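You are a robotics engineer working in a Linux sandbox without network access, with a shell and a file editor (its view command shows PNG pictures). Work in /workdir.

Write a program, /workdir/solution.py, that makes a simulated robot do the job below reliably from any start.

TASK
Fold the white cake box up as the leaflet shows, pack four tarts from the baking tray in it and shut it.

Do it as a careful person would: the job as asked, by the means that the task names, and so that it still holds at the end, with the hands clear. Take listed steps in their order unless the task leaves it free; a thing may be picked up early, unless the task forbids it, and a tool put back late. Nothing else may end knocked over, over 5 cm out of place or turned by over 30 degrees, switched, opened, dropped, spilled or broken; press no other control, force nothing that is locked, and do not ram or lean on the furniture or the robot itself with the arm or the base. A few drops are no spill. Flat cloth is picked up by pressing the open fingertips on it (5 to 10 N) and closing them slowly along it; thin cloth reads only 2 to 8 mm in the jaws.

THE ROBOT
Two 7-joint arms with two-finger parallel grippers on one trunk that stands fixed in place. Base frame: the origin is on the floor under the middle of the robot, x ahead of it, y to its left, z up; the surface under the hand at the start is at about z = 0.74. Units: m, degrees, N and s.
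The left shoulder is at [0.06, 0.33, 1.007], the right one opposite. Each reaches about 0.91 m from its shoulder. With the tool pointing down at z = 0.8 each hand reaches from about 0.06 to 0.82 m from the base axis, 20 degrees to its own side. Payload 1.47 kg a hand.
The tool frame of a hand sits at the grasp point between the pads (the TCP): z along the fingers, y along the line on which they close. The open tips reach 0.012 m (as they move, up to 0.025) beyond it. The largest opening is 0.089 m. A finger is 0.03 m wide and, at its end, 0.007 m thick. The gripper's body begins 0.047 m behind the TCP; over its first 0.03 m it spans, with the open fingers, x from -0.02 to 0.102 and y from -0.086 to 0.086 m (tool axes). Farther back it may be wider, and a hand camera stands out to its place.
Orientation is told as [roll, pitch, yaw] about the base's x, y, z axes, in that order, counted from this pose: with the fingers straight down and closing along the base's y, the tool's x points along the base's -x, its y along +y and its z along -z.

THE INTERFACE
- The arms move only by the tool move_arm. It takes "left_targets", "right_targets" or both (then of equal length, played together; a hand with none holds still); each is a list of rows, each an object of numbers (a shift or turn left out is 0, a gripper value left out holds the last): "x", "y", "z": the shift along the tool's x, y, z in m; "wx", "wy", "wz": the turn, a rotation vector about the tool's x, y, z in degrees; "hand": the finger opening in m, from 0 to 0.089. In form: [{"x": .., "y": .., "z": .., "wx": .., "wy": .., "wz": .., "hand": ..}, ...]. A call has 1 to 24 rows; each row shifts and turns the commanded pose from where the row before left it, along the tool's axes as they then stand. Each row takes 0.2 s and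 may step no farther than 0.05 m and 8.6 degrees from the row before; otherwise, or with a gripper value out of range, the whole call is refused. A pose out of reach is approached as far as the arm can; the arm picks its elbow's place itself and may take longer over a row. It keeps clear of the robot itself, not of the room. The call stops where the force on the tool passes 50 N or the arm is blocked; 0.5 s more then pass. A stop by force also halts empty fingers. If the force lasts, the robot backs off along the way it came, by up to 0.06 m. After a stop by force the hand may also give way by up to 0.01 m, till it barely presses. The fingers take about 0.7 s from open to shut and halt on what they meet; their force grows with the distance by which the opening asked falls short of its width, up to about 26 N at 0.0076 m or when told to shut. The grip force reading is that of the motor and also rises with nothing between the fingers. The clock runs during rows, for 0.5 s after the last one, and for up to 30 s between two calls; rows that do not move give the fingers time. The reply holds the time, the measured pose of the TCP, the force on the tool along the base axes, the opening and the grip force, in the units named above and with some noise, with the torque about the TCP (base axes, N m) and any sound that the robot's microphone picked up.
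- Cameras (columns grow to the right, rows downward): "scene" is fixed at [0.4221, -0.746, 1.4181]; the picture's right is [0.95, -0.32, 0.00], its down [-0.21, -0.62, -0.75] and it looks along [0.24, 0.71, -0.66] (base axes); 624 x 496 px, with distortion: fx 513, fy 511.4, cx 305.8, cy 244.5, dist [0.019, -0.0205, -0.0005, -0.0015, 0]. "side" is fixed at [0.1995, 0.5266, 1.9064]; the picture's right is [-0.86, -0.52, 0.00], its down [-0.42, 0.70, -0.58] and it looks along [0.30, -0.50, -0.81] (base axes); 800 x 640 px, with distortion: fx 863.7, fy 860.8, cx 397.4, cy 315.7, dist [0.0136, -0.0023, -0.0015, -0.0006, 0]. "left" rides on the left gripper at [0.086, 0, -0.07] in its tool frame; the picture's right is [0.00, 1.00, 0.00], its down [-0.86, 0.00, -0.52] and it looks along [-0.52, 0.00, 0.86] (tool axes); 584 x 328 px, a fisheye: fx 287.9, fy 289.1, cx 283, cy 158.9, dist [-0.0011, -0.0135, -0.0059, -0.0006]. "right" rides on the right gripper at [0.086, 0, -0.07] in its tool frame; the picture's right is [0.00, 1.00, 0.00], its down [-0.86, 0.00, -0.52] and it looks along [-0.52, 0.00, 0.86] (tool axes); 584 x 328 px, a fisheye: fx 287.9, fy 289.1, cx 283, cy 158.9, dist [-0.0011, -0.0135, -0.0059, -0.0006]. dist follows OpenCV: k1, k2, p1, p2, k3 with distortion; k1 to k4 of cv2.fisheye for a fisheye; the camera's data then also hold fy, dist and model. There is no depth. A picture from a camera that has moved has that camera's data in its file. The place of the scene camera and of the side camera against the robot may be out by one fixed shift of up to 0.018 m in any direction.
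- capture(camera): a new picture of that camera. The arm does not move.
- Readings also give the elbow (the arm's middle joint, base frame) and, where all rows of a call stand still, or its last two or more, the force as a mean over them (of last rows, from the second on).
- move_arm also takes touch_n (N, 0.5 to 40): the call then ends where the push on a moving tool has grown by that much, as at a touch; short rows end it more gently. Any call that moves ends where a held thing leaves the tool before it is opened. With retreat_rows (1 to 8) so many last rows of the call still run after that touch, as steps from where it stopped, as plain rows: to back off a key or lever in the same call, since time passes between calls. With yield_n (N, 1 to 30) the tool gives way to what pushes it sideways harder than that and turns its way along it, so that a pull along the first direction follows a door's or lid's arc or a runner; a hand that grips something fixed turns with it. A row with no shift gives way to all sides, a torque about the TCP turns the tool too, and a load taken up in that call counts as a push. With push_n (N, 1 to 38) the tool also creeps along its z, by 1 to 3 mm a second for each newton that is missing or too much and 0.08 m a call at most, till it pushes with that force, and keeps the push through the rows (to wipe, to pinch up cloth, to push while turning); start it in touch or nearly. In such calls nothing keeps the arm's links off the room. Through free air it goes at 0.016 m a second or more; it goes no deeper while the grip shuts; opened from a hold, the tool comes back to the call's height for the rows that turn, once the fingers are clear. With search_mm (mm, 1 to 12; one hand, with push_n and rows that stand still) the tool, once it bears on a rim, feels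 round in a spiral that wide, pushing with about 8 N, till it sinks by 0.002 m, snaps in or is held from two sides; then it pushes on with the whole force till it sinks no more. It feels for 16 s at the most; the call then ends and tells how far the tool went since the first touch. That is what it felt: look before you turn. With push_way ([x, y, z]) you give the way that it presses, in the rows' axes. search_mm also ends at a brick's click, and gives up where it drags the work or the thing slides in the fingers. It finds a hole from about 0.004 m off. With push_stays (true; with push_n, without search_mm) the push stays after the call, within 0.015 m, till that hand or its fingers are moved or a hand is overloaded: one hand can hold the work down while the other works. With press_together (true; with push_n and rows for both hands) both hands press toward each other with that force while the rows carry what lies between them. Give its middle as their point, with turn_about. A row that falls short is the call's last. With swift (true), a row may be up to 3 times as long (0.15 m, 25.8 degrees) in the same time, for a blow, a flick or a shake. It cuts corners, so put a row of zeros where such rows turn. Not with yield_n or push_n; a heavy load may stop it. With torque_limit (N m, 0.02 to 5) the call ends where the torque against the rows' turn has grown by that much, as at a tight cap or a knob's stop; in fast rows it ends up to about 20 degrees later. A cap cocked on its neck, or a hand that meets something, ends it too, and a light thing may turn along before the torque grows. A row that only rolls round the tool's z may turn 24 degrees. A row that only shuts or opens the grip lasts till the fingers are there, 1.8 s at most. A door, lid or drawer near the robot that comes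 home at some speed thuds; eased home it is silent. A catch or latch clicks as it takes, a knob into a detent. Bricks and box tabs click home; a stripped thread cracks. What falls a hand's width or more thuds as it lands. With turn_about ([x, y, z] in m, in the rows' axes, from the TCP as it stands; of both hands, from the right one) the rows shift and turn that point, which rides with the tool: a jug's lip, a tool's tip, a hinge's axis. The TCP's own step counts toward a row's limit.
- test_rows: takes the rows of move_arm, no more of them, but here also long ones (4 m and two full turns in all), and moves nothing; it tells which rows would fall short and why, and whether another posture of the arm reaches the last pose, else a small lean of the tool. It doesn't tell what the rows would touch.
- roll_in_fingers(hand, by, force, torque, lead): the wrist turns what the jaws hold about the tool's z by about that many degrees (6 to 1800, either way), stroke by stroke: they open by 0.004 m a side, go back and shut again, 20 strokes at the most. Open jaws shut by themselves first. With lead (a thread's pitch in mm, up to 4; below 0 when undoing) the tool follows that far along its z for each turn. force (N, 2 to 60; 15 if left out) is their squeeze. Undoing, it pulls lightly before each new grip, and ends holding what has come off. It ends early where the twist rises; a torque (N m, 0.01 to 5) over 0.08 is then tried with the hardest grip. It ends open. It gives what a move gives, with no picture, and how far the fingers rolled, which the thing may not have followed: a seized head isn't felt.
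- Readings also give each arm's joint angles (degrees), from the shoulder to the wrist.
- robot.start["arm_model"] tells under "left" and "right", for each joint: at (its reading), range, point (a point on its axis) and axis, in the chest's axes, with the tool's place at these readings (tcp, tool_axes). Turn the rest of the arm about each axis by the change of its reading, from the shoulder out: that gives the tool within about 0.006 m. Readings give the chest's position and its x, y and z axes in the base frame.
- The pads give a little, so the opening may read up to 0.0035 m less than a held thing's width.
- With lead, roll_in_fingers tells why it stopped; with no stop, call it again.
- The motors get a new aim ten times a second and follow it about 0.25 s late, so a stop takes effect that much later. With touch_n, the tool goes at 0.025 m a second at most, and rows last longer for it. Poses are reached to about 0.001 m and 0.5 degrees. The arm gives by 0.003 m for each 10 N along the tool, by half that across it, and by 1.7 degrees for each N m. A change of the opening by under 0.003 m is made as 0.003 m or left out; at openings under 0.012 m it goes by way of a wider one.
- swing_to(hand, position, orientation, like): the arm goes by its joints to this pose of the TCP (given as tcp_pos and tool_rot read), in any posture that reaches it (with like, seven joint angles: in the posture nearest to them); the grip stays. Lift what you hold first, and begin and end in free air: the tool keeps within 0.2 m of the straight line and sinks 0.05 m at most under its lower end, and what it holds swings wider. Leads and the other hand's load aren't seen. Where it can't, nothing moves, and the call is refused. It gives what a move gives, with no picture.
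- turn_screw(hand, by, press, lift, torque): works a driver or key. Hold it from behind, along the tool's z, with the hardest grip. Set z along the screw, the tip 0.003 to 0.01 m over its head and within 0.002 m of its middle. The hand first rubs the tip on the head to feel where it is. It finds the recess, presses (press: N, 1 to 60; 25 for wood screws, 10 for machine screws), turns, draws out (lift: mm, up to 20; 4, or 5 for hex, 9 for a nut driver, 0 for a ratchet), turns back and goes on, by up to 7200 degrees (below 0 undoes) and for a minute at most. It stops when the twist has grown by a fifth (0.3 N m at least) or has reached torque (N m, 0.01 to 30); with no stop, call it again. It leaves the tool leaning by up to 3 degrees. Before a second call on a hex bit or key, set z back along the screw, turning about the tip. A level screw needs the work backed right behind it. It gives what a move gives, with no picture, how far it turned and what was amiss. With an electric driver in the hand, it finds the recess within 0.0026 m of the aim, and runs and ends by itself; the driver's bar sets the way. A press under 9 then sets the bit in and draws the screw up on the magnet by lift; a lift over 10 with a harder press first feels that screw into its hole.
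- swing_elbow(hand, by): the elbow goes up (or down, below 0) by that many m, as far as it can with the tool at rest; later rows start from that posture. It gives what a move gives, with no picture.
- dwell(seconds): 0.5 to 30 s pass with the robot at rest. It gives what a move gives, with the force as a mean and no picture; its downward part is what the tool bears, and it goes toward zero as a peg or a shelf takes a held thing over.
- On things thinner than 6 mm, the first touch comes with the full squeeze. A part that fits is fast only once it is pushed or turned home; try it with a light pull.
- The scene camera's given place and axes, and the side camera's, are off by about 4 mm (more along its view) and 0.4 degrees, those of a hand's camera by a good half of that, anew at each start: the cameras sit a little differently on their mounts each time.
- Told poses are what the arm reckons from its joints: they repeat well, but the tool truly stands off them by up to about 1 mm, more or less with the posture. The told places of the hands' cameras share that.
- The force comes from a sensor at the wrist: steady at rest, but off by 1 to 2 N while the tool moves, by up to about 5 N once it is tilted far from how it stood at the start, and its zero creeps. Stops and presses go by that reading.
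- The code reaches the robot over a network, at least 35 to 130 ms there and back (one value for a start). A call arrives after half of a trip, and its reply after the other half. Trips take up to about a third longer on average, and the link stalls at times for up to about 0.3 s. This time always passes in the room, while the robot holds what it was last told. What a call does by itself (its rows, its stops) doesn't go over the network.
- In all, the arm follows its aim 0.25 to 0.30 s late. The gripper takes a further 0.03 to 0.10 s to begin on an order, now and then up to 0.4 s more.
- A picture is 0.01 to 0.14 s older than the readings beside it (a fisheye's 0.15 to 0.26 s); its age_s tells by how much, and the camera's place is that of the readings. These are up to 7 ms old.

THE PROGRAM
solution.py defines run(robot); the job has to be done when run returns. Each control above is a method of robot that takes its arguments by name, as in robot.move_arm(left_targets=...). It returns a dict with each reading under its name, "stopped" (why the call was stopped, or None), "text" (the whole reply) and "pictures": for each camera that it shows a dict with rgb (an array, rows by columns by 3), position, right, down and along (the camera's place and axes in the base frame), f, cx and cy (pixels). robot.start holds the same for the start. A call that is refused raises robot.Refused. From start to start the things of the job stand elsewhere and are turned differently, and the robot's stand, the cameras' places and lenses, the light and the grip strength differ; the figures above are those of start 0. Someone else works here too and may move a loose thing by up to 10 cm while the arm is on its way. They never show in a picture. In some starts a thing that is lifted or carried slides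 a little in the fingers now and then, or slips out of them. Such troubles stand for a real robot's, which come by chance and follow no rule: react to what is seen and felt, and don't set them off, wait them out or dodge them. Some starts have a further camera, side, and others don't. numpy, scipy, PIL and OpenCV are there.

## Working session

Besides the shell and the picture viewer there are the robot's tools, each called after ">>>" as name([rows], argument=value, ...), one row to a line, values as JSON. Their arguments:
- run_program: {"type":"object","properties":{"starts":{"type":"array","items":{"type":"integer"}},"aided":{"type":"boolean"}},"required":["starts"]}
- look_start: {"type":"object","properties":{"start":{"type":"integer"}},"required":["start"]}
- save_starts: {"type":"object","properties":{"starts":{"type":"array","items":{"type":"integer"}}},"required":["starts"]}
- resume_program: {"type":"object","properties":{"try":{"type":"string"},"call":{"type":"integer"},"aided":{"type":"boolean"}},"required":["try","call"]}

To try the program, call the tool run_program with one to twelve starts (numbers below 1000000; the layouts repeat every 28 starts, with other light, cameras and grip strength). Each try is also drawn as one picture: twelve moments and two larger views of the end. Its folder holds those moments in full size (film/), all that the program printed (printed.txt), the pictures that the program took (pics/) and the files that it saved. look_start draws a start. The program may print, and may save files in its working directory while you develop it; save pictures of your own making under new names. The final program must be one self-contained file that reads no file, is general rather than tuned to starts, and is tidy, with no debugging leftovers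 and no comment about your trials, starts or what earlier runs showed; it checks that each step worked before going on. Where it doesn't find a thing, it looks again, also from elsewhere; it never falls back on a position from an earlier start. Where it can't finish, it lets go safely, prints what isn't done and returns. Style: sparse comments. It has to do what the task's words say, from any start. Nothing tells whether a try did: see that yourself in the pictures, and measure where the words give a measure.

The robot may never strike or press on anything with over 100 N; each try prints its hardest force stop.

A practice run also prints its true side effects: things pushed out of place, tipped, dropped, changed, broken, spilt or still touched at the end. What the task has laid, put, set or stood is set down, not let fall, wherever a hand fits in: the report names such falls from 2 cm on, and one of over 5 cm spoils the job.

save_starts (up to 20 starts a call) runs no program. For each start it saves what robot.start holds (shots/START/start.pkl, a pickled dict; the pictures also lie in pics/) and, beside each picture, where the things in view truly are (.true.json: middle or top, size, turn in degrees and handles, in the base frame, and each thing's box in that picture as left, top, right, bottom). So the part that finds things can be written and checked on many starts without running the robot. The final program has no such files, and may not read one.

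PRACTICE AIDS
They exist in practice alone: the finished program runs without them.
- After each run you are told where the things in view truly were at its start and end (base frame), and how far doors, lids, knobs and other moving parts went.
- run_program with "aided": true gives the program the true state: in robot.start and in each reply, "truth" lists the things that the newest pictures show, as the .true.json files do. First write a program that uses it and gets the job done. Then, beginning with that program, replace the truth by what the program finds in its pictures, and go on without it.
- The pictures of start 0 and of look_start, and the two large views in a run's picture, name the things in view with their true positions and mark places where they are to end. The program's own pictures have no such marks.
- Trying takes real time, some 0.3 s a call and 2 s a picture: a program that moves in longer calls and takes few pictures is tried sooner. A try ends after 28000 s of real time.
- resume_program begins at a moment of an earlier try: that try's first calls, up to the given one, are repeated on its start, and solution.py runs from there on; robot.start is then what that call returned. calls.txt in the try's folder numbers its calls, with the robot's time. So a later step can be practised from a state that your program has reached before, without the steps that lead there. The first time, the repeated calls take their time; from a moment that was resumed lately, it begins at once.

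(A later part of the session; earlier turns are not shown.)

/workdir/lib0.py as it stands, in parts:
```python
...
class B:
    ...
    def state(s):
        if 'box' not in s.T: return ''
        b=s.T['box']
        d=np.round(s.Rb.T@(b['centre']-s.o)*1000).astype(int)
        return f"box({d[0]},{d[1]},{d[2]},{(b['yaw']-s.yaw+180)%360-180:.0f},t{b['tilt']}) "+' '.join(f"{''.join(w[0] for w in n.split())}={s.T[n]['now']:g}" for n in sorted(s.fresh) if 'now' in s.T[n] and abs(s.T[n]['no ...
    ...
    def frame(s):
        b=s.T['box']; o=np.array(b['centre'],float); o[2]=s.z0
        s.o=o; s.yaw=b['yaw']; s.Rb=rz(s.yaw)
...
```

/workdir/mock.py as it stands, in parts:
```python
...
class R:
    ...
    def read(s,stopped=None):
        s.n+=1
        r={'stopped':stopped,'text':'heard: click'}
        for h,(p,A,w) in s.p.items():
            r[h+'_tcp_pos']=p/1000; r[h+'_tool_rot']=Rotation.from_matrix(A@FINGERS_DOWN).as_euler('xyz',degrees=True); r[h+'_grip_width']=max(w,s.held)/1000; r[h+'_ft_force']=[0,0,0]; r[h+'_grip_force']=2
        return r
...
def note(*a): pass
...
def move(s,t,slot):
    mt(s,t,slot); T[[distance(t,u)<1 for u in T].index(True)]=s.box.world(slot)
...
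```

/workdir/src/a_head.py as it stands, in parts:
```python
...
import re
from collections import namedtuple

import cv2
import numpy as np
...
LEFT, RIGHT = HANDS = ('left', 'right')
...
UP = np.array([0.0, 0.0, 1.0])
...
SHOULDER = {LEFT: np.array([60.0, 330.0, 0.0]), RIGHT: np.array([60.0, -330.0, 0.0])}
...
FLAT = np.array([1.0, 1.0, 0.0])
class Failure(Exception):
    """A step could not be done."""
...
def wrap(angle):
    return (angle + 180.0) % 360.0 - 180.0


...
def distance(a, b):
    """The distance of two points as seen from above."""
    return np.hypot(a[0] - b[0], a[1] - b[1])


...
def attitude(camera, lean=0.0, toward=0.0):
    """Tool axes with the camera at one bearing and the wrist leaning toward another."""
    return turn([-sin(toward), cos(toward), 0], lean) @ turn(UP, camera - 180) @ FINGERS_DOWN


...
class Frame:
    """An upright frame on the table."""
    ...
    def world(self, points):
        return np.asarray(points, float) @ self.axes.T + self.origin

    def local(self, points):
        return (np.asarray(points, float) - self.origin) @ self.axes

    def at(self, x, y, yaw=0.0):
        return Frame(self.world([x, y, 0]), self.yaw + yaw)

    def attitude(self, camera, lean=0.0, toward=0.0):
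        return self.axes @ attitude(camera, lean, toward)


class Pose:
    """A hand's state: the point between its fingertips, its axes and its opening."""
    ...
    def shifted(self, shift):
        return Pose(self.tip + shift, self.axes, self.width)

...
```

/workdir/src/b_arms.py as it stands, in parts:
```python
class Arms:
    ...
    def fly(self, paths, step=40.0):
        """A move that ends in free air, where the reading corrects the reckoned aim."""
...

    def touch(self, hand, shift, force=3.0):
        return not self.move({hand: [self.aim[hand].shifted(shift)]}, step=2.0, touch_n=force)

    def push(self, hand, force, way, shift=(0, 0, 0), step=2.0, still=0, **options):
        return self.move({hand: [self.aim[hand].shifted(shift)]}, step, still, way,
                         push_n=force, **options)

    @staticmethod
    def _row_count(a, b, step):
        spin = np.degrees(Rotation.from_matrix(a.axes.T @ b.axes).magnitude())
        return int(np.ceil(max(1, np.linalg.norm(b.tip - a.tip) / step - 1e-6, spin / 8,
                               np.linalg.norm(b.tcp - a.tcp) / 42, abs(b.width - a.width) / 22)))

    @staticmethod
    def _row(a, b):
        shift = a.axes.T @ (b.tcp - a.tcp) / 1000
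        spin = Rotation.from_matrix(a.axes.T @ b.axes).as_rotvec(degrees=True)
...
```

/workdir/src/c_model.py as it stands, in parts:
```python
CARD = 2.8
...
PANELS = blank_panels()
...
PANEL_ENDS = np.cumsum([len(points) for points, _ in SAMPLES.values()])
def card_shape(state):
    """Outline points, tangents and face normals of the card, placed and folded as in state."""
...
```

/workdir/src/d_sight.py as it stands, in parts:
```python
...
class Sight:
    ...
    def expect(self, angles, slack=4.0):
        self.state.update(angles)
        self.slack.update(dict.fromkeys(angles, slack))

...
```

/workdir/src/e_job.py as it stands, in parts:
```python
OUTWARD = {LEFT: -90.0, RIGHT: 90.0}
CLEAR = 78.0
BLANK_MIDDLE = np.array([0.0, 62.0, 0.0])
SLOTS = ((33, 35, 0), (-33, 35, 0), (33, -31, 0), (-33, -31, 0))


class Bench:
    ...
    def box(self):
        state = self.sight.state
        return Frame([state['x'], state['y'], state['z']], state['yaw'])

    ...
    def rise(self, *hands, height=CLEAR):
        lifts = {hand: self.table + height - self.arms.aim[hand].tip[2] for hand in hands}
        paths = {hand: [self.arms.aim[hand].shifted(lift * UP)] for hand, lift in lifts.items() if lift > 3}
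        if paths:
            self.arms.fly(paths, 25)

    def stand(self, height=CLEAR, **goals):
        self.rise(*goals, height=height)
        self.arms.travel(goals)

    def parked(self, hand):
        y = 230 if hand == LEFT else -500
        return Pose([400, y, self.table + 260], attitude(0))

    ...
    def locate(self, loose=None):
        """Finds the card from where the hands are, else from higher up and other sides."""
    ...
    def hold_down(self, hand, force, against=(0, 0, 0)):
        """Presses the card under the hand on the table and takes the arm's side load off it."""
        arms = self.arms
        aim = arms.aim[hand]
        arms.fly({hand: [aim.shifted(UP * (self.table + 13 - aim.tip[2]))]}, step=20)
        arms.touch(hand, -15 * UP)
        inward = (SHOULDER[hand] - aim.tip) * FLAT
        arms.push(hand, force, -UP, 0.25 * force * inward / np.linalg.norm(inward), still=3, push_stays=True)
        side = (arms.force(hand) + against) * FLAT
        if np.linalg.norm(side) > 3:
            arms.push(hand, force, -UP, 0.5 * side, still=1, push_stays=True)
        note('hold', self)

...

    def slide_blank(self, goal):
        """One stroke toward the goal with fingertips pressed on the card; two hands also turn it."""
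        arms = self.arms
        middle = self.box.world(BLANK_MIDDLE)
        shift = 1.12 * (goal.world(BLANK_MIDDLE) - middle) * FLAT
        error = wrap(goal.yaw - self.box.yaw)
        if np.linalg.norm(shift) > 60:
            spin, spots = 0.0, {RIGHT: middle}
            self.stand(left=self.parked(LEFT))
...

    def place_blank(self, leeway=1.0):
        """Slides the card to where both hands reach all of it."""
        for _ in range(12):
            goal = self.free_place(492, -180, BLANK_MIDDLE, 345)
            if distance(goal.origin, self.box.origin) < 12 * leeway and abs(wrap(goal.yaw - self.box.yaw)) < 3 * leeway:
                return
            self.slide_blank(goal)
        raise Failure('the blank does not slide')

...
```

```bash
cd /workdir && cat src/f_fold.py src/g_pack.py
```

```text
class Folder(Bench):
    """The folds of the leaflet."""

    def check_fold(self, name, expected, least, most=110):
        self.sight.expect({name: expected})
        self.locate({name: (0, most)})
        if self.sight.state[name] < least:
            raise Failure('the fold did not take')

    def lift_edge(self, hand, crease, length, camera, force, goal):
        """Lifts a flat panel by pressing a pad against its edge; crease's x points at the edge."""
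        arms, width = self.arms, 80.0
        axes = crease.attitude(camera - crease.yaw + self.box.yaw, 3.3)
        above = Pose(crease.world([length + 6 - width / 2, 0, 9]), axes, width)
        arms.fly({hand: [above.shifted(UP * (arms.aim[hand].tip[2] - above.tip[2])), above]}, 25)
        arms.touch(hand, -15 * UP)
        note('table', self)
        low = arms.aim[hand].tip[2]
        arms.push(hand, force, -crease.axes[:, 0], -0.7 * UP, still=7)
        note('edge', self)
        angle = 0.0
        for _ in range(10):
            sweep = 10 if angle < 5 else min(16, goal + 3 - angle)
            middle = angle + sweep / 2
            along = crease.axes @ [-sin(middle), 0, cos(middle)] * np.radians(sweep) * length
            inward = crease.axes @ [-cos(middle), 0, -sin(middle)]
            if not arms.push(hand, force, inward, along, length / 22, carrying=True):
                arms.push(hand, force, inward, still=5)
            note('lift', self)
            angle = np.degrees(np.arcsin(np.clip((arms.aim[hand].tip[2] - low) / length, 0, 1)))
            if -arms.force(hand) @ inward < 0.3 * force or angle > goal:
                break

    def fold_side(self, side):
        arms, name = self.arms, ('side', side)

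        def crease():
            return self.box.at(side * HALF_X, 22, 90 - 90 * side)

        def pose(out, z):
            return Pose(crease().world([out, 0, z]), self.box.attitude(90, 10, 90 - 90 * side))

        self.place_blank(3)
        self.approach(lambda: {LEFT: self.holder(LEFT, -45 * side, 0), RIGHT: pose(20, CLEAR)},
                      loose={name: (0, 90)} if name in self.sight.slack else None)
        self.hold_down(LEFT, 32, 4 * crease().axes[:, 0])
        self.sight.track()
        if self.sight.state[name] < 14:
            self.lift_edge(RIGHT, crease(), WALL, 90, 13, 45)
            arms.fly({RIGHT: [arms.aim[RIGHT].shifted(crease().axes @ [30, 0, 0])]}, 8)
            arms.fly({RIGHT: [arms.aim[RIGHT].shifted(35 * UP), pose(50, CLEAR)]}, 25)
            self.sight.expect({name: 22})
            if self.sight.track({name: (0, 45)}) and self.sight.state[name] < 8:
                raise Failure('the edge slipped off the finger')
        arms.fly({RIGHT: [pose(60, 50), pose(58, 3)]}, 20)
        arms.move({RIGHT: [pose(*p) for p in ((50, 3), (40, 18), (25, 26), (-5, 26), (-19, 25))]}, 6)
        arms.push(RIGHT, 8, -UP, still=5)
        note('over', self)
        arms.fly({RIGHT: [pose(0, 34), pose(25, 40), pose(45, CLEAR)]}, 12)
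        self.rise(LEFT)
        self.check_fold(name, 72, 58)

    def fold_ears(self, end):
        arms = self.arms
        folder, holder = (LEFT, RIGHT) if end < 0 else (RIGHT, LEFT)
        names = [('front ear' if end < 0 else 'back ear', side) for side in SIDES]
        sweep = [(4, 38, 14), (27, 28, 12), (35, 5, 9)]
        sweep += [(28, -18, 7)] if end < 0 else [(30, -25, 7), (17, -38, 7)]

        def pose(side, inward, outward, z):
            return Pose(self.box.world([side * (HALF_X - inward), end * (EAR_Y + outward), z]),
                        self.box.attitude(OUTWARD[folder]))

        self.place_blank(3)
        self.approach(lambda: {holder: self.holder(holder, 0, -50 * end), folder: pose(1, -34, 38, CLEAR)})
        self.hold_down(holder, 15)
        for side in SIDES:
            arms.fly({folder: [pose(side, -34, 38, CLEAR), pose(side, -34, 38, 14)]}, 30)
            arms.move({folder: [pose(side, *p) for p in sweep]}, 8)
            note('ear', self)
            arms.fly({folder: [pose(side, *p) for p in (*sweep[:1:-1], (36, 38, 20), (36, 38, CLEAR))]}, 15)
        self.rise(holder)
        self.sight.expect(dict.fromkeys(names, 85), 6)
        self.locate(dict.fromkeys(names, (0, 96)))
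        if min(self.sight.state[name] for name in names) < 50:
            raise Failure('an ear did not fold')

    def front_finger(self, out, z, lean=0.0, width=0.0):
        """The left hand at the front crease, told by the inner tip of its outer finger."""
        middle = [0, -HALF_Y - out + width / 2 * cos(lean), z + width / 2 * sin(lean)]
        return Pose(self.box.world(middle), self.box.attitude(180, lean, -90), width)

    def raise_front(self):
        arms, finger = self.arms, self.front_finger
        self.place_blank(3)
        self.approach(lambda: {LEFT: finger(100, CLEAR, 0, 80), RIGHT: self.holder(RIGHT, 0, 35)},
                      loose={'front': (0, 60)} if 'front' in self.sight.slack else None)
        self.hold_down(RIGHT, 24)
        self.sight.track()
        self.sight.expect({'front': self.sight.state['front']})
        if self.sight.state['front'] < 6:
            self.lift_edge(LEFT, self.box.at(0, -HALF_Y, -90), FRONT_LENGTH, 180, 7, 30)
        arms.fly({LEFT: [finger(105, 40, 8, 80), finger(97, 2.3, 12, 80)]}, 12)
        note('rest', self)
        arms.push(LEFT, 4, self.box.axes[:, 1], still=6)
        note('edge', self)
        path = ((86, 22, 22), (77, 42, 30), (62, 57, 30), (45, 63, 30), (25, 62, 30), (10, 59, 30), (-1, 56, 30))
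        arms.move({LEFT: [finger(*p, 80) for p in path]}, 5)
        note('up', self)
        arms.fly({LEFT: [finger(75, 60, 30, 80), finger(85, 100, 20, 80)]}, 12)
        self.rise(RIGHT)
        self.check_fold('front', 44, 30, 75)

    def square_sides(self):
        """Stands the sides upright by pressing their back ears down, which also pins the box."""

        def pose(x, z, roll):
            return Pose(self.box.world([x, 88, z]), self.box.attitude(90, roll, 0), WIDE)

        self.arms.fly({RIGHT: [pose(8, CLEAR, 9), pose(8, 62, 9)]})
        self.arms.move({RIGHT: [pose(*p) for p in ((8, 48, 9), (-5, 47, 9), (-5, 41, 0), (0, 41, 0))]}, 4)
        self.arms.push(RIGHT, 8, -UP, still=4, push_stays=True)
        note('pin', self)
        self.sight.expect({('side', side): 90 for side in SIDES})

    def roll_front(self):
        """Rolls the front wall over the ears and squeezes it together."""
        arms, finger = self.arms, self.front_finger
        self.square_sides()
        self.sight.track()
        arms.fly({LEFT: [finger(104, 80, 20), finger(98, 42, 20)]}, 25)
        path = ((84, 46, 20), (62, 64, 20), (35, 79, 15), (8, 85, 5), (-12, 78), (-26, 63), (-40, 46),
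                (-40, 30), (-31, 18))
        for i in (0, 3, 6):
            arms.move({LEFT: [finger(*p) for p in path[i:i + 3]]}, 6)
            note('roll', self)
        arms.move({LEFT: [finger(-42, 20), finger(-54, 50, 5)]}, 6)
        arms.fly({LEFT: [finger(-50, 115, 10), finger(70, 105, 25, 66)]}, 25)
        note('off', self)
        self.sight.expect({'front': 48, 'top': 42, 'inner': 30}, 12)
        self.sight.track()
        arms.fly({LEFT: [finger(75, 70, 42, 66), finger(42, 29, 42, 66)]}, 25)
        path = ((15, 34, 42, 66), (1.4, 36, 42, 66), (1.4, 36, 42, 38), (1.4, 36, 20, 37), (1.4, 33, 0, 37),
                (1.4, 19, 0, 32), (3, 9, -5, 25), (3, 10, -5, 20), (1.4, 10, 0, 16), (1.4, 10, 5, 12),
                (1.4, 10, 8, 8))
        for p in path:
            arms.move({LEFT: [finger(*p)]}, 5, still=1)
            note('pinch', self)
        arms.move({LEFT: [finger(-4, 8)]}, still=4)
        note('shut', self)
        thickness = arms.opening(LEFT)
        arms.move({LEFT: [finger(11, 8, 0, 30)]}, still=1)
        self.rise(LEFT)
        if not 7 < thickness < 14:
            raise Failure('the front wall did not roll over')
        self.sight.expect({'front': 89.5, 'top': 86, 'inner': 93}, 1)
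        self.sight.expect({(name, side): 89.2 for name in ('side', 'front ear') for side in SIDES}, 1)

    def lock_front(self):
        arms, finger = self.arms, self.front_finger
        self.approach(lambda: {LEFT: finger(100, 105, 20), RIGHT: self.over_box(88, CLEAR, 90).opened(WIDE)},
                      loose={'front': (20, 92)})
        if self.sight.state['front'] < 80:
            arms.clicks = 0
            self.roll_front()
        for force in (20, 28):
            arms.fly({LEFT: [finger(-4, CLEAR), finger(-4, 52)]}, 20)
            arms.touch(LEFT, -12 * UP)
            arms.push(LEFT, force / 2, -UP, still=4)
            arms.push(LEFT, force, -UP, still=5)
            note('press', self)
            self.rise(LEFT)
            if arms.clicks >= 2:
                break
            self.sight.track()
            arms.fly({LEFT: [finger(11, CLEAR, 0, 30)]})
            self.pinch(LEFT, finger(11, 8, 0, 30), 10)
            arms.move({LEFT: [finger(11, 8, 0, 30)]}, still=1)
            self.rise(LEFT)
        self.rise(*HANDS, height=110)
        self.locate({'front': (20, 92)})
        note('locked', self, arms.clicks)
        if self.sight.state['front'] < 84 or arms.clicks < 2:
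            raise Failure('the tabs did not click home')

    def fold_back(self):
        """Takes the tray by its front wall, slides it to the packing place and tips it onto its back wall."""
        arms = self.arms

        def grip(frame, z=14):
            return Pose(frame.world([0, -EAR_Y, z]), frame.attitude(180))

        self.stand(left=self.parked(LEFT))
        self.approach(lambda: {RIGHT: grip(self.box, 110).opened(40)}, 110)
        self.pinch(RIGHT, grip(self.box).opened(40), 10)
        start, goal = self.box, self.free_place(458, -112, (0, 0, 0), 210)
        if not arms.move({RIGHT: [grip(start).toward(grip(goal), 0.5), grip(goal)]}, 15, carrying=True):
            raise Failure('the box slipped out of the fingers')
        self.sight.state.update(x=goal.origin[0], y=goal.origin[1], yaw=goal.yaw)
        self.sight.expect({'back': 29, 'lid': 0}, 3)
        arc = grip(goal).arc(goal.world([0, HALF_Y, 0]), goal.axes[:, 0], -90)
        if not arms.move({RIGHT: arc + arc[::-1] + [grip(goal)]}, carrying=True):
            raise Failure('the box slipped out of the fingers')
        arms.move({RIGHT: [grip(goal).opened(40)]})
        self.stand(150, right=Pose(goal.world([-60, 130, 200]), goal.attitude(180)))
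        self.check_fold('back', 29, 18, 60)

    def on_lid(self, x, along):
        """A point on the open lid, measured from the back crease."""
        return self.lid_point(x, along - WALL, 0, self.sight.state['back'], self.sight.state['lid'])

    def lid_point(self, x, along, depth, back, lid):
        """A point measured from the lid's hinge, with back wall and lid folded by these angles."""
        slope = back + lid
        y = HALF_Y + WALL * cos(back) + along * cos(slope) - depth * sin(slope)
        z = CARD / 2 + WALL * sin(back) + along * sin(slope) + depth * cos(slope)
        return self.box.world([x, y, z])

    def bend(self, grip, pivot, axis, angle, back):
        """Pinches a panel of the lid and turns it about its crease."""
        arms = self.arms
        arms.fly({RIGHT: [grip.shifted(-back * grip.axes[:, 2])]})
        arc = self.pinch(RIGHT, grip, CARD).arc(pivot, axis, angle)
        arms.move({RIGHT: arc})
        note('bent', self)
        arms.move({RIGHT: [arc[-5], arc[-9], arc[-9].opened(26)]})
        arms.fly({RIGHT: [arms.aim[RIGHT].shifted(-back * arms.aim[RIGHT].axes[:, 2])]})

    def fold_lid_edges(self):
        state = self.sight.state
        self.approach(lambda: {LEFT: self.holder(LEFT, 0, -35),
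                               RIGHT: Pose(self.box.world([-60, 200, 220]), self.box.attitude(180))},
                      loose={'back': (9, 60)})
        self.hold_down(LEFT, 20)
        self.sight.track()
        slope = self.sight.state['back'] + self.sight.state['lid']
        axes = self.box.attitude(180, 90 - slope, 90)
        self.arms.fly({RIGHT: [Pose(self.on_lid(0, 290) + 60 * UP, axes, 60)]})
        for side in SIDES:
            if state['wing', side] < 25:
                self.bend(Pose(self.on_lid(side * (WING_X + 24), 168), axes, 60),
                          self.on_lid(side * WING_X, 168), axes[:, 2], side * 100, 100)
                self.sight.expect({('wing', side): 49})
        if state['flap'] < 25:
            self.bend(Pose(self.on_lid(0, 216), axes, 70), self.on_lid(0, 206), self.box.axes[:, 0], 105, 55)
            self.sight.expect({'flap': 52})
        self.rise(LEFT)
        self.stand(200, right=self.over_box(250, 200, 90))
        names = ['flap', *(('wing', side) for side in SIDES)]
        self.locate({'back': (9, 60), **dict.fromkeys(names, (0, 75))})
        if min(self.sight.state[name] for name in names) < 25:
            raise Failure('a fold of the lid did not take')

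    def crease_wings(self):
        """Presses the wings flat on the lid, so that they spring back no farther than upright."""
        arms = self.arms

        def holder(y, z):
            return Pose(self.box.world([0, y, z]), self.box.attitude(180, 20, -90))

        def pose(side, out, z):
            axes = turn(self.box.axes[:, 0], -15) @ self.box.attitude(90, 10, 90 - 90 * side)
            return Pose(self.box.world([side * (WING_X + out), 252, z + 4]), axes)

        self.approach(lambda: {LEFT: holder(150, 125), RIGHT: pose(1, 55, 190)}, 125, {'back': (0, 60)})
        _, y, z = self.box.local(self.on_lid(0, 103))
        arms.fly({LEFT: [holder(y - 8, z + 20)]}, 20)
        arms.move({LEFT: [holder(y, z + 4), holder(188, z / 2 + 8), holder(190, 13)]}, 8)
        self.hold_down(LEFT, 24)
        for side in SIDES:
            arms.fly({RIGHT: [pose(side, 50, 75), pose(side, 45, 15)]}, 25)
            arms.move({RIGHT: [pose(side, *p) for p in ((25, 16), (5, 20), (-10, 21), (-23, 16))]}, 6)
            note('wing', self)
            arms.push(RIGHT, 11, -UP, still=10)
            note('over', self)
            arms.fly({RIGHT: [pose(side, -15, 34), pose(side, 0, 75)]}, 12)
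        arms.fly({RIGHT: [pose(-1, 55, 75), pose(-1, 55, 200)]})
        arms.move({LEFT: [holder(188, z / 2 + 20), holder(y, z + 20), holder(y - 15, z + 45)]}, 6)
        self.stand(150, left=self.over_box(0, 170, 180))
        names = [('wing', side) for side in SIDES]
        self.sight.expect(dict.fromkeys(names, 90))
        self.locate({'back': (0, 60), **dict.fromkeys(names, (30, 105))})
        note('creased', self)
        if min(self.sight.state[name] for name in names) < 76:
            raise Failure('a wing does not stand upright')
class Packer(Folder):
    """Packing the tarts and shutting the lid."""

    def tart_attitude(self, tart, others):
        """Tool axes with which the open fingers have most room beside this tart."""

        def room(camera):
            corners = Frame(tart, camera).world([(x, y, 0) for x in (-15, 0, 15) for y in (-38, 38)])
            gaps = [distance(c, other) - TART / 2 for c in corners for other in others
                    if distance(other, tart) > 20]
            gaps += [abs(max(abs(self.box.local(c)[:2])) - HALF_X) - 4
                     if self.in_box(c) == self.in_box(tart) else -9 for c in corners]
            return min(8, *gaps) - abs(camera - 225) / 100

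        lean = np.clip((distance(tart, SHOULDER[LEFT]) - 690) / 4, 0, 28)
        camera = max(range(165, 331, 15), key=room)
        return attitude(camera, lean, bearing(SHOULDER[LEFT] - tart)), attitude(camera)

    def holds_tart(self):
        view, pose = self.sight.views([LEFT])[0], self.arms.measured(LEFT)
        spots = table_grid(pose.tip + 8 * UP, 6, 2.5)
        red, _, blue = np.median(lookup(view.rgb, view.project(self.sight.state, spots)), axis=(0, 1)) + 20
        note('holds', self, round(red / blue, 2), self.arms.reading['left_grip_force'])
        return red > 1.4 * blue

    def move_tart(self, tart, slot):
        arms = self.arms
        others = self.tarts
        for _ in range(3):
            axes, _ = self.tart_attitude(tart, others)
            self.stand(left=Pose(tart + 85 * UP, axes, 66))
            others = self.see_tarts()
            aimed, tart = tart, min(others, key=lambda t: distance(t, tart), default=None)
            if tart is None or self.in_box(tart) != self.in_box(aimed):
                return
            if distance(aimed, tart) < 15:
                break
        axes, upright = self.tart_attitude(tart, others)
        grip = Pose(tart + 13 * UP, axes, 66)
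        arms.fly({LEFT: [grip.shifted(45 * UP)]}, 20)
        if not arms.move({LEFT: [grip]}, 5, touch_n=4):
            return
        arms.move({LEFT: [grip.opened(width) for width in (58, 52, TART_GRIP)]}, still=2)
        grip = grip.opened(TART_GRIP)
        seat = Pose(self.box.world(slot) + 12.3 * UP, self.box.attitude(45) @ upright.T @ axes, TART_GRIP)
        gate = Pose(self.box.world([slot[0], -HALF_Y - 70, 32]), seat.axes, TART_GRIP)
        if self.box.local(tart)[1] < -HALF_Y - 60:
            path = [grip.shifted(19 * UP), gate, gate.shifted(34 * UP)]
        else:
            path = [grip.shifted(53 * UP)]
        if arms.move({LEFT: path}, 14, carrying=True) and self.holds_tart():
            before = self.box
            if self.sight.track(span=130):
                seat = Pose(self.box.world(before.local(seat.tip)), self.box.axes @ before.axes.T @ seat.axes, TART_GRIP)
            if arms.move({LEFT: [seat.shifted(54 * UP), seat.shifted(25 * UP)]}, 14, carrying=True):
                arms.move({LEFT: [seat]}, 5, carrying=True, touch_n=3)
        note('set', self)
        arms.move({LEFT: [arms.aim[LEFT].opened(60)]}, still=1)
        self.rise(LEFT, height=90)

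    def pack(self):
        self.stand(150, right=Pose(self.box.world([-60, 200, 230]), self.box.attitude(180)))
        for _ in range(10):
            self.approach(lambda: {LEFT: Pose(self.box.world([0, -10, 135]), self.box.attitude(45), 66)})
            packed = [tart for tart in self.see_tarts() if self.in_box(tart)]
            note('packed', self, [self.box.local(t)[:2].round().tolist() for t in packed])
            free = [slot for slot in SLOTS if all(distance(self.box.world(slot), t) > 11 for t in packed)]
            astray = [t for t in packed if all(distance(self.box.world(slot), t) > 11 for slot in SLOTS)]
            if not free:
                return
            if astray:
                self.tarts = packed
                self.move_tart(astray[0], min(free, key=lambda s: distance(self.box.world(s), astray[0])))
                continue
            self.survey_tarts(len(free))
            if not self.tarts:
                raise Failure('no further tart is to be seen')
            gate = self.box.world([free[0][0], -HALF_Y - 70, 0])
            self.move_tart(min(self.tarts, key=lambda t: distance(t, gate)), free[0])
        raise Failure('the tarts do not come to stand in their places')

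    def lid_pusher(self, back, lid, along=138.0):
        """The right hand behind the lid; a low lid rests with its end on the fingers' side."""
        axes = self.box.attitude(90, 30, 90)
        gap = (LID_LENGTH - along) * np.tan(np.radians(max(0, 60 - back - lid)))
        corner = self.lid_point(0, along, -CARD / 2 - gap, back, lid)
        corner -= axes[:, 2] * max(0, self.table + 24 - corner[2]) / cos(30)
        return Pose(corner + 15 * axes[:, 0], axes)

    def flap_guide(self, lid, flap, depth=20.0, above=0.0, push=0.0):
        """The left hand astride the flap's crease, one finger on the lid and one on the flap."""
        on_lid = self.lid_point(0, LID_LENGTH - 30, -CARD / 2, 90, lid)
        on_flap = self.lid_point(0, LID_LENGTH + depth * cos(flap) + CARD / 2 * sin(flap),
                                 depth * sin(flap) - CARD / 2 * cos(flap), 90, lid)
        span = (on_lid - on_flap) @ self.box.axes
        axes = self.box.attitude(180, bearing(span[1:]), -90)
        middle = (on_lid + on_flap) / 2 - above * axes[:, 2] + push * self.box.axes[:, 1]
        return Pose(middle, axes, np.linalg.norm(span))

    def back_stop(self, y, z=28.0, lean=0.0):
        axes = self.box.attitude(90, lean, 90)
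        return Pose(self.box.world([0, y, z]) + 15 * axes[:, 0], axes)

    def swing_lid(self):
        """Pushes the lid over till its wings have entered the box."""
        arms, pusher = self.arms, self.lid_pusher

        def holder(ahead, z):
            return Pose(self.box.world([0, -EAR_Y - ahead, z]), self.box.attitude(180, 30, -90))

        def behind(y, z):
            return pusher(self.sight.state['back'], self.sight.state['lid']).shifted(self.box.axes @ [0, y, z])

        self.approach(lambda: {LEFT: holder(0, 110), RIGHT: behind(60, 130)}, 135, {'back': (0, 60)})
        arms.fly({LEFT: [holder(0, 56)], RIGHT: [behind(45, 0)]}, 25)
        arms.touch(LEFT, -15 * UP)
        arms.push(LEFT, 10, -UP, still=3, push_stays=True)
        note('hold', self)
        slope = self.sight.state['back'] + self.sight.state['lid']
        path = ((15, 0), (30, 0), (45, 1), (60, 3), (72, 8), (82, 12), (89, 18, 130), (90, 28, 115), (90, 40, 95))
        arms.move({RIGHT: [behind(0, 0), *(pusher(*p) for p in path if p[0] + p[1] > slope)]}, 10)
        note('lid', self)
        arms.fly({LEFT: [holder(10, 66), holder(70, 86), holder(70, 175)]}, 25)
        arms.move({RIGHT: [pusher(90, 50, 80), pusher(90, 60, 70)]}, 6)
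        note('lid', self)
        self.sight.expect({'back': 90.5}, 1)
        self.sight.expect({'lid': 58})
        self.sight.track({'lid': (45, 70)})

    def shut_lid(self):
        arms, guide, stop = self.arms, self.flap_guide, self.back_stop
        self.swing_lid()
        flap = self.sight.state['flap']
        arms.fly({LEFT: [guide(60, flap, above=55), guide(60, flap, above=25)]}, 25)
        arms.move({LEFT: [guide(66, flap)]}, 5)
        note('take', self)
        arms.fly({RIGHT: [arms.aim[RIGHT].shifted(self.box.axes @ [0, 20, 20]), stop(110, 70, 10), stop(100)]}, 25)
        arms.move({RIGHT: [stop(88)]}, 4)
        for lid, flap, push in ((68, 65, 1), (69, 80, 2), (70, 92, 3), (72, 102, 3.5), (77, 102, 3.5), (83, 102, 3.5)):
            arms.move({LEFT: [guide(lid, flap, push=push)], RIGHT: [stop(88 - push)]}, 4)
            note('flap', self)
        for lid, flap, depth, push in ((84, 90, 17, 3), (85, 60, 15, 1), (87, 20, 15, 0), (90.5, 0, 12, 0)):
            arms.move({LEFT: [guide(lid, flap, depth, push=push)], RIGHT: [stop(86)]}, 4)
            note('home', self)
        arms.push(LEFT, 10, -UP, still=6)
        note('press', self)
        height = arms.measured(LEFT).tip[2] - self.table
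        arms.fly({LEFT: [arms.aim[LEFT].shifted(130 * UP)], RIGHT: [stop(120, 60)]}, 15)
        self.stand(200, left=self.over_box(-110, 200, -90), right=self.over_box(110, 200, 180))
        arms.rest(3)
        self.sight.expect({'back': 88, 'lid': 92, 'flap': 87}, 2)
        self.locate({'lid': (30, 93), 'back': (30, 90)})
        note('shut', self, height)
        if height > 49 or self.sight.state['back'] + self.sight.state['lid'] < 175:
            raise Failure('the lid does not lie shut')
```

```bash
cd /workdir && cat src/h_run.py src/dev.py; cat M O; ./L | tail -60
```

```text
def steps_of(job):
    return [
        ('find the blank', job.look_around),
        ('lay the blank ready', job.calibrate),
        ('fold up the first side', lambda: job.fold_side(1)),
        ('fold up the second side', lambda: job.fold_side(-1)),
        ('fold in the front ears', lambda: job.fold_ears(-1)),
        ('fold in the back ears', lambda: job.fold_ears(1)),
        ('fold up the front wall', job.raise_front),
        ('roll the front wall over and lock it', job.lock_front),
        ('fold up the back wall', job.fold_back),
        ('fold the wings and the flap', job.fold_lid_edges),
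        ('crease the wings', job.crease_wings),
        ('pack four tarts', job.pack),
        ('shut the lid', job.shut_lid),
    ]


def attempt(job, name, step, troubles):
    for _ in range(4):
        try:
            note_step(job, name)
            step()
            return True
        except troubles as trouble:
            print(f'Trouble with "{name}": {trouble}.')
            note_trouble(job)
        try:
            job.let_go()
        except troubles as trouble:
            print(f'Trouble with letting go: {trouble}.')
    return False


def run(robot):
    job = Packer(robot)
    steps = steps_of(job)
    for index, (name, step) in enumerate(steps):
        if not attempt(job, name, step, (Failure, robot.Refused)):
            print('Not done: ' + '; '.join(name for name, _ in steps[index:]) + '.')
            return
    print('The box is folded, holds four tarts and is shut.')
import builtins, pickle, traceback
_LOG = open('log.txt', 'w')
def log(*a):
    builtins.print(*a, file=_LOG, flush=True)
print = log
class Spy:
    def __init__(s, robot):
        s._r = robot; s.T = {}; s.fresh = []; s.n = 0; s.start = robot.start; s.Refused = robot.Refused; s.tarts = []; s.t = 0
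        s.eat(robot.start)
    def eat(s, r):
        T = r.get('truth') or []
        s.t = r.get('time', s.t)
        s.tarts = [t for t in T if t['name'] == 'tart'] or s.tarts
        for t in T:
            n = t['name'].replace('white cake box', '').strip() or 'box'
            s.T[n] = t; s.fresh.append(n)
    def __getattr__(s, name):
        f = getattr(s._r, name)
        def call(**kw):
            r = f(**kw); s.n += 1
            if name != 'capture': s.fresh = []
            s.eat(r)
            if name != 'capture':
                for l in r['text'].split('\n'):
                    if not l.startswith(('left_', 'right_', 'chest', 'time')) and 'joints allow' not in l and 'changed by as much' not in l and 'stops so far' not in l and 'touch' not in l:
                        log('   !', s.n, l[:150].replace('; the commanded pose is now the measured one', ''))
            return r
        return call
SPY = None
_f = lambda v, k='%.1f': '(' + ','.join(k % x for x in v) + ')'
def note(tag, job, *more):
    a = job.arms; B = job.box; s = SPY
    st = ''
    if 'box' in s.fresh:
        b = s.T['box']; d = B.local(1000 * np.array(b['centre']))
        st = 'box' + _f([*d[:2], wrap(b['yaw'] - B.yaw)] + ([b['tilt']] if b['tilt'] > 1 else []), '%.0f') + ' '
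    for n in sorted(set(s.fresh)):
        if 'now' in s.T[n] and abs(s.T[n]['now'] - note.last.get(n, 0)) > 1.5:
            note.last[n] = s.T[n]['now']; st += f"{''.join(w[0] for w in n.split())}={s.T[n]['now']:.0f} "
    hs = []
    for h in HANDS:
        p = a.measured(h).tip; F = a.force(h)
        q = note.hand.get(h)
        if q is None or np.linalg.norm(p - q[0]) > 2.5 or np.linalg.norm(F - q[1]) > 4:
            hs.append(f"{h[0].upper()}{_f(B.local(p), '%.0f')}F{_f(B.axes.T @ F, '%.0f')}" + ('w%.1f' % a.opening(h) if a.opening(h) > 0.5 else ''))
            note.hand[h] = (p, F)
    log(s.n, tag, *hs, st, *more)
note.last = {}; note.hand = {}
_NAMES = {'front': 'front wall', 'top': 'wall top', 'inner': 'inner wall', 'back': 'back wall', 'lid': 'lid', 'flap': 'lid flap'}
for _s, _w in ((1, 'right '), (-1, 'left ')):
    _NAMES.update({('side', _s): _w + 'side', ('front ear', _s): _w + 'front ear', ('back ear', _s): _w + 'back ear', ('wing', _s): _w + 'lid wing'})
FITS = []
def note_fit(sight, views, state, q):
    s = SPY; t = ''
    if 'box' in s.fresh:
        b = s.T['box']; d = Frame([state['x'], state['y'], state['z'] + 1.4], state['yaw']).local(1000 * np.array(b['centre']))
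        t = 'err' + _f([*d, wrap(b['yaw'] - state['yaw'])])
    for k, n in _NAMES.items():
        bad = n in s.fresh and abs(state[k] - s.T[n]['now']) > 5
        if bad or abs(state[k] - note_fit.last.get(k, 0)) > 3:
            note_fit.last[k] = state[k]
            t += f" {''.join(w[0] for w in n.split())}~{state[k]:.0f}" + (f"/{s.T[n]['now']:.0f}" if n in s.fresh else '')
    log(s.n, '  fit q%.2f' % q, _f([state['x'], state['y'], state['yaw']], '%.0f'), t)
    FITS.append((s.n, dict(state), [(v.hand, np.array(v.lens['position']), np.packbits(v.hidden)) for v in views], dict(sight.slack)))
    pickle.dump(FITS, open('fits.pkl', 'wb'))
note_fit.last = {}
STEPS = []
def note_step(job, name):
    log('==', SPY.n, '%.0fs' % SPY.t, name)
    STEPS.append((SPY.n, name, {k: float(v) for k, v in job.sight.state.items()}, dict(job.sight.slack), [t.tolist() for t in job.tarts], job.arms.clicks))
    pickle.dump(STEPS, open('steps.pkl', 'wb'))
class Stop(Exception): pass
def note_trouble(job):
    note('trouble', job); SPY.capture(camera='scene')
    note_trouble.n += 1
    if note_trouble.n >= MAX_TROUBLE: raise Stop
note_trouble.n = 0
def run(robot):
    global SPY
    SPY = Spy(robot)
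    if RESUME: SPY.n = RESUME[0]
    job = Packer(SPY)
    steps = steps_of(job)
    if RESUME:
        job.sight.state, job.sight.slack = RESUME[2], RESUME[3]; job.tarts = [np.array(t) for t in RESUME[4]]; job.arms.clicks = RESUME[5]
        steps = steps[[n for n, _ in steps].index(RESUME[1]):]
    try:
        for name, step in steps:
            if UNTIL and UNTIL in name: note_step(job, name); break
            if not attempt(job, name, step, (Failure, robot.Refused)):
                log('NOT DONE', name); return
        else: log('DONE', '%.0fs' % SPY.t)
    except Stop: pass
    except Exception: log(traceback.format_exc())
#!/usr/bin/env python3
import sys,glob,cv2,numpy as np
d=sorted(glob.glob('/workdir/runs/*'))[-1]
a=sys.argv[1:]
if a and a[0].startswith('@'): d=glob.glob('/workdir/runs/'+a[0][1:]+'*')[0]; a=a[1:]
fs=[]
for n in a: fs+=sorted(glob.glob(f'{d}/pics/{n}*.png'))+sorted(glob.glob(f'{d}/{n}*.png'))
ims=[]
for f in fs:
    im=cv2.imread(f); s=584/im.shape[1]; im=cv2.resize(im,None,fx=s,fy=s); cv2.putText(im,f.split('/')[-1],(5,15),0,0.5,(0,0,255)); ims.append(im)
n=2 if len(ims)<5 else 3
while len(ims)%n: ims.append(ims[-1]*0)
rows=[]
for i in range(0,len(ims),n):
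    h=max(x.shape[0] for x in ims[i:i+n]); rows.append(np.hstack([np.pad(x,((0,h-x.shape[0]),(0,0),(0,0))) for x in ims[i:i+n]]))
cv2.imwrite('/workdir/v/m.png',np.vstack(rows))
#!/usr/bin/env python3
"""O run n1 n2...: overlay of the fits logged at these calls"""
import sys; sys.path.insert(0,'/workdir')
from vt import *
ims=[]
for n in sys.argv[2:]:
    views,st,slack=get_fit(sys.argv[1],int(n))
    ims+=[overlay(v,st,1.3) for v in views]
montage(ims)
/workdir/runs/036_start21 01:28:51 calls 156
== 1 1s find the blank
7   fit q1.00 (652,-212,52) err(1.9,0.8,-1.5,0.2)
== 9 12s lay the blank ready
15   fit q0.99 (651,-210,52) err(1.5,-1.4,-2.0,0.3)
17 touch L(190,471,262)F(0,0,0) R(11,69,7)F(-0,-1,0) box(2,-1,0)  732.3601051417232
19 slid R(-123,117,6)F(3,-2,8) box(-111,37,-1)  [-125.  -77.    0.] 0
23   fit q0.80 (550,-274,51) err(0.5,-1.6,0.2,-0.1)
26   fit q0.88 (551,-274,51) err(-0.2,-1.7,0.2,-0.1)
29 touch L(77,70,7)F(0,0,0) R(-78,54,7)F(-0,-0,1) box(-0,-2,-0)  732.1673231063526
31 slid L(15,135,6)F(5,-1,8) R(-40,-8,6)F(-4,1,8) box(22,9,30)  [-11.  -7.   0.] 56
35   fit q0.85 (555,-250,81) err(-0.0,-1.8,0.4,0.0)
38   fit q0.90 (556,-250,81) err(0.2,-1.4,0.4,0.1)
41 touch L(71,31,7)F(1,0,0) R(-70,94,6)F(-1,0,1) box(-1,-2,0)  731.8673052230768
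43 slid L(56,110,7)F(4,-3,10) R(-62,13,7)F(-2,3,8) box(31,8,35)  [-2. -2.  0.] 56
47   fit q0.83 (550,-217,116) err(-0.1,-0.8,0.7,0.2)
50   fit q0.89 (551,-218,116) err(0.3,-0.7,0.7,0.2)
53 touch L(40,-4,7)F(1,-0,-0) R(-40,128,7)F(-0,-0,1) box(-1,-1,0)  732.3029288181244
55 slid L(78,67,7)F(2,-5,10) R(-75,54,6)F(-1,4,7) box(29,6,26)  [-3.  2.  0.] 56
59   fit q0.81 (530,-194,143) err(-0.2,-0.2,0.3,0.5)
62   fit q0.82 (530,-194,142) err(-0.3,-0.2,0.3,0.5)
65 touch L(-9,-16,7)F(0,-1,0) R(9,140,7)F(-1,0,1) box(-1,-1,1)  732.5173767561262
67 slid L(46,1,6)F(-3,-4,9) R(-50,117,6)F(2,3,6) box(15,1,11)  [0. 1. 0.] 42
71   fit q0.85 (515,-186,153) err(-0.1,0.5,0.1,0.3)
74   fit q0.84 (515,-186,153) err(-0.2,0.4,0.1,0.3)
77 touch L(-7,-15,7)F(0,-1,0) R(7,139,7)F(-0,1,1) box(-1,-0,0)  732.2173767561261
79 slid L(26,-7,7)F(-4,-4,9) R(-45,127,6)F(5,3,10) box(7,1,6)  [ 6. -2.  0.] 31
83   fit q0.92 (506,-183,159) err(-0.9,0.0,0.4,-0.1)
86   fit q0.91 (506,-183,159) err(-0.6,-0.2,0.4,-0.1)
89 touch L(-5,-15,7)F(-0,-1,-0) R(6,138,6)F(0,1,1) box(-1,-0,-0)  732.324541070982
91 slid L(16,-10,7)F(-4,-3,8) R(-38,130,6)F(5,2,9) box(3,0,5)  [ 9. -2.  0.] 23
95   fit q0.97 (502,-181,164) err(-0.4,-0.3,0.3,0.2)
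98   fit q0.97 (502,-182,164) err(-0.1,-0.5,0.3,0.2)
101 touch L(-4,-15,7)F(-0,-1,-0) R(5,138,7)F(-0,1,1) box(-1,0,0)  732.4746484201951
103 slid L(8,-13,7)F(-5,-3,8) R(-32,133,7)F(5,2,9) box(-0,0,2)  [ 9. -1.  0.] 18
107   fit q0.98 (500,-181,167) err(-0.9,-0.3,0.1,0.5)
110   fit q0.99 (500,-181,167) err(-0.9,-0.4,0.1,0.5)
113 touch L(-4,-14,7)F(0,-1,-0) R(3,138,6)F(0,0,1) box(-1,1,0)  732.2459191459621
115 slid L(5,-13,7)F(-4,-3,8) R(-26,134,7)F(4,2,8) box(0,-0,2)  [ 7. -1.  0.] 15
119   fit q0.97 (498,-181,170) err(-0.5,0.1,0.3,0.5)
122   fit q1.00 (498,-181,169) err(-0.4,-0.1,0.3,0.5)
125 touch L(-3,-14,7)F(0,-1,0) R(3,138,6)F(-0,0,1) box(-0,-0,1)  732.3101289078099
127 slid L(3,-13,6)F(-4,-2,7) R(-21,135,7)F(4,1,6) box(-0,-0,2)  [ 6. -0.  0.] 12
131   fit q1.00 (495,-180,171) err(-1.0,0.4,0.3,0.2)
134   fit q0.99 (495,-180,171) err(-0.9,0.5,0.3,0.2)
137 touch L(-2,-13,7)F(0,-1,0) R(3,139,7)F(0,1,1) box(-1,0,0)  732.3602004075308
139 slid L(0,-14,7)F(-4,-2,7) R(-20,136,6)F(3,1,6) box(-3,0,2)  [ 8. -0.  0.] 10
143   fit q0.98 (496,-180,173) err(-1.1,0.7,0.2,0.4)
146   fit q0.99 (496,-180,173) err(-1.2,1.0,0.2,0.4)
149 touch L(-2,-14,7)F(0,-1,0) R(3,138,7)F(-0,1,1) box(-1,1,0)  732.3888321349348
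151 slid L(0,-13,6)F(-4,-2,7) R(-14,137,7)F(3,1,6) box(-3,1,1)  [ 4. -0.  0.] 8
155   fit q0.98 (497,-181,175) err(-0.3,0.3,0.2,0.4)
Trouble with "lay the blank ready": the blank does not slide.
155 trouble L(0,-14,129)F(-0,-1,-0) R(-9,136,130)F(-0,1,0) box(-0,0,0) 
```

```bash
cd /workdir && python3 - <<'E'
import re
p='src/e_job.py'; s=open(p).read()
a=s.index('    def slide_blank'); b=s.index('    def place_blank')
s=s[:a]+'''    def drag_spots(self, goal):
        """Two small panels that lie flat and stay side by side before the robot on the way to goal."""
        middles = [points.mean(axis=0) for points in np.split(card_shape(self.sight.state)[0], PANEL_ENDS[:-1])]
        parents = [parent for parent, _, _ in PANELS.values()]
        flat = [self.box.local(middle) * FLAT for name, middle in zip(PANELS, middles)
                if name not in parents and middle[2] < self.table + 8]

        def merit(pair):
            x, y, _ = np.array([frame.world(pair) for frame in (self.box, goal)]).T
            return min(260, *(y[0] - y[1])) - abs(x - 530).max()

        return dict(zip(HANDS, max(permutations([*flat, FLOOR_SPOT], 2), key=merit)))

    def slide_blank(self, goal):
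        """One stroke toward the goal with fingertips pressed on the card; two hands also turn it."""
        arms, start = self.arms, self.box
        middle = start.world(BLANK_MIDDLE)
        shift = (goal.world(BLANK_MIDDLE) - middle) * FLAT
        far = np.linalg.norm(shift) > 60
        spin = 0.0 if far else np.clip(wrap(goal.yaw - start.yaw), -50, 50)

        def stage(part):
            return Frame(middle + part * shift, start.yaw + part * spin).at(*-BLANK_MIDDLE[:2])

        def pose(hand, height):
            axes = attitude(-OUTWARD[hand], 15, -OUTWARD[hand])
            return Pose(start.world(spots[hand]) + height * UP - 15 * axes[:, 0], axes)

        spots = {RIGHT: BLANK_MIDDLE} if far else self.drag_spots(stage(1))
        if far:
            self.stand(left=self.parked(LEFT))
        self.stand(**{hand: pose(hand, CLEAR) for hand in spots})
        self.locate()
        if distance(start.origin, self.box.origin) > 9:
            return
        arms.fly({hand: [pose(hand, 16)] for hand in spots}, 20)
        for hand in spots:
            if not arms.touch(hand, -30 * UP):
                raise Failure('the table is not where it looks to be')
        corners = [arms.aim[hand].tip + 15 * arms.aim[hand].axes[:, 0] for hand in spots]
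        self.sight.expect({'z': np.mean(corners, axis=0)[2] - CARD}, 0.2)
        note('touch', self, round(self.table, 1))
        arms.move({hand: [arms.aim[hand].shifted(arms.relief(hand, 9))] for hand in spots}, still=4, way=-UP, push_n=9)
        parts = np.linspace(0, OVERSHOOT, 2 + int(abs(spin) / 10))[1:]
        arms.move({hand: [arms.aim[hand].shifted(stage(part).world(spot) - start.world(spot)) for part in parts]
                   for hand, spot in spots.items()}, 8, way=-UP, push_n=9)
        note('slid', self, shift.round(), round(spin))
        self.rise(*spots, height=130)
        self.sight.state.update(x=stage(1).origin[0], y=stage(1).origin[1], yaw=stage(1).yaw)
        self.locate()

'''+s[b:]
s=s.replace("BLANK_MIDDLE = np.array([0.0, 62.0, 0.0])\n","BLANK_MIDDLE = np.array([0.0, 62.0, 0.0])\nFLOOR_SPOT = np.array([0.0, -40.0, 0.0])\nOVERSHOOT = 1.12\n")
s=s.replace('''        inward = (SHOULDER[hand] - aim.tip) * FLAT
        arms.push(hand, force, -UP, 0.25 * force * inward / np.linalg.norm(inward), still=3, push_stays=True)
''','''        arms.push(hand, force, -UP, arms.relief(hand, force), still=3, push_stays=True)
''')
open(p,'w').write(s)
p='src/b_arms.py'; s=open(p).read()
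s=s.replace('''    @staticmethod
    def _row_count''','''    def relief(self, hand, force):
        """The shift that makes up for how far the arm splays when it presses down so hard."""
        inward = (SHOULDER[hand] - self.aim[hand].tip) * FLAT
        return 0.25 * force * inward / np.linalg.norm(inward)

    @staticmethod
    def _row_count''')
open(p,'w').write(s)
p='src/a_head.py'; s=open(p).read()
s=s.replace("from collections import namedtuple\n","from collections import namedtuple\nfrom itertools import permutations\n")
open(p,'w').write(s)
E
./mk trouble=1 until="first side"; cat mock.py | head -80
```

```text
"""Kinematic dry run: catches code errors, tells hand-to-hand gaps and reach."""
import glob,sys
for f in sorted(glob.glob('/workdir/src/[a-z]_*.py')): exec(compile(open(f).read(),f,'exec'))
from scipy.spatial import cKDTree
def boxpts(x0,x1,y,d0,d1):
    g=np.stack(np.meshgrid(np.linspace(x0,x1,6),np.linspace(-y,y,7),-np.linspace(d0,d1,6)),-1).reshape(-1,3); return g
def cloud(w):
    a=np.radians(np.arange(0,360,20)); cyl=[[r*np.cos(t),r*np.sin(t),-d] for t in a for d,r in [(d,46) for d in range(150,240,15)]+[(d,62) for d in range(240,320,15)]]
    return np.vstack([boxpts(-15,15,w/2+8,0,38),boxpts(-20,20,50+w*0.4,38,72),boxpts(-38,38,52,72,150),boxpts(40,104,18,80,120),cyl])
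class R:
    class Refused(Exception): pass
    def __init__(s):
        s.p={LEFT:[np.array([430.,180,1020]),FINGERS_DOWN,89.],RIGHT:[np.array([430.,-150,1000]),FINGERS_DOWN,89.]}; s.t=0; s.reset(); s.held=0; s.n=0
    def reset(s): s.gap=(999,0); s.reach={h:0 for h in HANDS}; s.low=999
    def read(s,stopped=None):
        s.n+=1
        r={'stopped':stopped,'text':'heard: click'}
        for h,(p,A,w) in s.p.items():
            r[h+'_tcp_pos']=p/1000; r[h+'_tool_rot']=Rotation.from_matrix(A@FINGERS_DOWN).as_euler('xyz',degrees=True); r[h+'_grip_width']=max(w,s.held)/1000; r[h+'_ft_force']=[0,0,0]; r[h+'_grip_force']=2
        return r
    def dwell(s,seconds): s.t+=seconds; return s.read()
    def swing_to(s,hand,position,orientation,like): s.p[hand][:2]=1000*np.array(position),FINGERS_DOWN; return s.read()
    def move_arm(s,**k):
        import inspect; fs=[f.function for f in inspect.stack(0)]
        s.held=3 if 'bend' in fs else 10 if 'pinch' in fs or 'roll_front' in fs else 0
        rows={h:k[h+'_targets'] for h in HANDS if h+'_targets' in k}; n={len(v) for v in rows.values()}; assert len(n)==1 and max(n)<=24
        s.t+=0.6
        for i in range(max(n)):
            s.t+=0.2
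            for h,v in rows.items():
                r=v[i]; p,A,w=s.p[h]; d=np.array([r['x'],r['y'],r['z']]); t=np.array([r['wx'],r['wy'],r['wz']]); assert np.linalg.norm(d)<=0.05 and np.linalg.norm(t)<=8.6
                s.p[h]=[p+A@d*1000,A@Rotation.from_rotvec(t,degrees=True).as_matrix(),1000*r['hand'] if 'hand' in r else w]
                s.reach[h]=max(s.reach[h],np.linalg.norm(p-247*A[:,2]-SHOULDER[h]-1007*UP))
            C=[cloud(w)@A.T+p+A[:,2]*tip_depth(w) for p,A,w in s.p.values()]
            s.gap=min(s.gap,(round(cKDTree(C[0]).query(C[1])[0].min()),[f for f in fs if f not in('move_arm','move','fly','travel','stand')][0]),key=lambda g:g[0])
            low=min(c[:,2].min() for c in C)-740; s.low=min(s.low,low)
            if 'touch_n' in k and 'move_tart' not in fs and (C[HANDS.index(h)][:,2].min()<743 or i==max(n)-1): return s.read('touch')
        return s.read()
def note(*a): pass
note_fit=note
def note_trouble(job): raise SystemExit
def note_step(job,name):
    print('  gap',robot.gap,'wrist',[round(v) for v in robot.reach.values()],'low %.0f'%robot.low,'t %.0f'%robot.t,robot.n); robot.reset(); print(name,end='')
def track(s,loose=None,span=0,turns=None):
    if s.state['yaw']==0: s.state.update(x=650,y=-210,yaw=float(sys.argv[1]) if sys.argv[1:] else 52)
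    s.state['z']=740
    return True
Sight.track=track; Sight.views=lambda s,h=HANDS:[]; Sight.calibrate=lambda s,v:True
T=[np.array([x,y,740.]) for x in(650,740) for y in(60,150)]
Bench.see_tarts=lambda s:list(T); Packer.holds_tart=lambda s:True
mt=Packer.move_tart
def move(s,t,slot):
    mt(s,t,slot); T[[distance(t,u)<1 for u in T].index(True)]=s.box.world(slot)
Packer.move_tart=move
robot=R(); run(robot); note_step(None,'\n')
```

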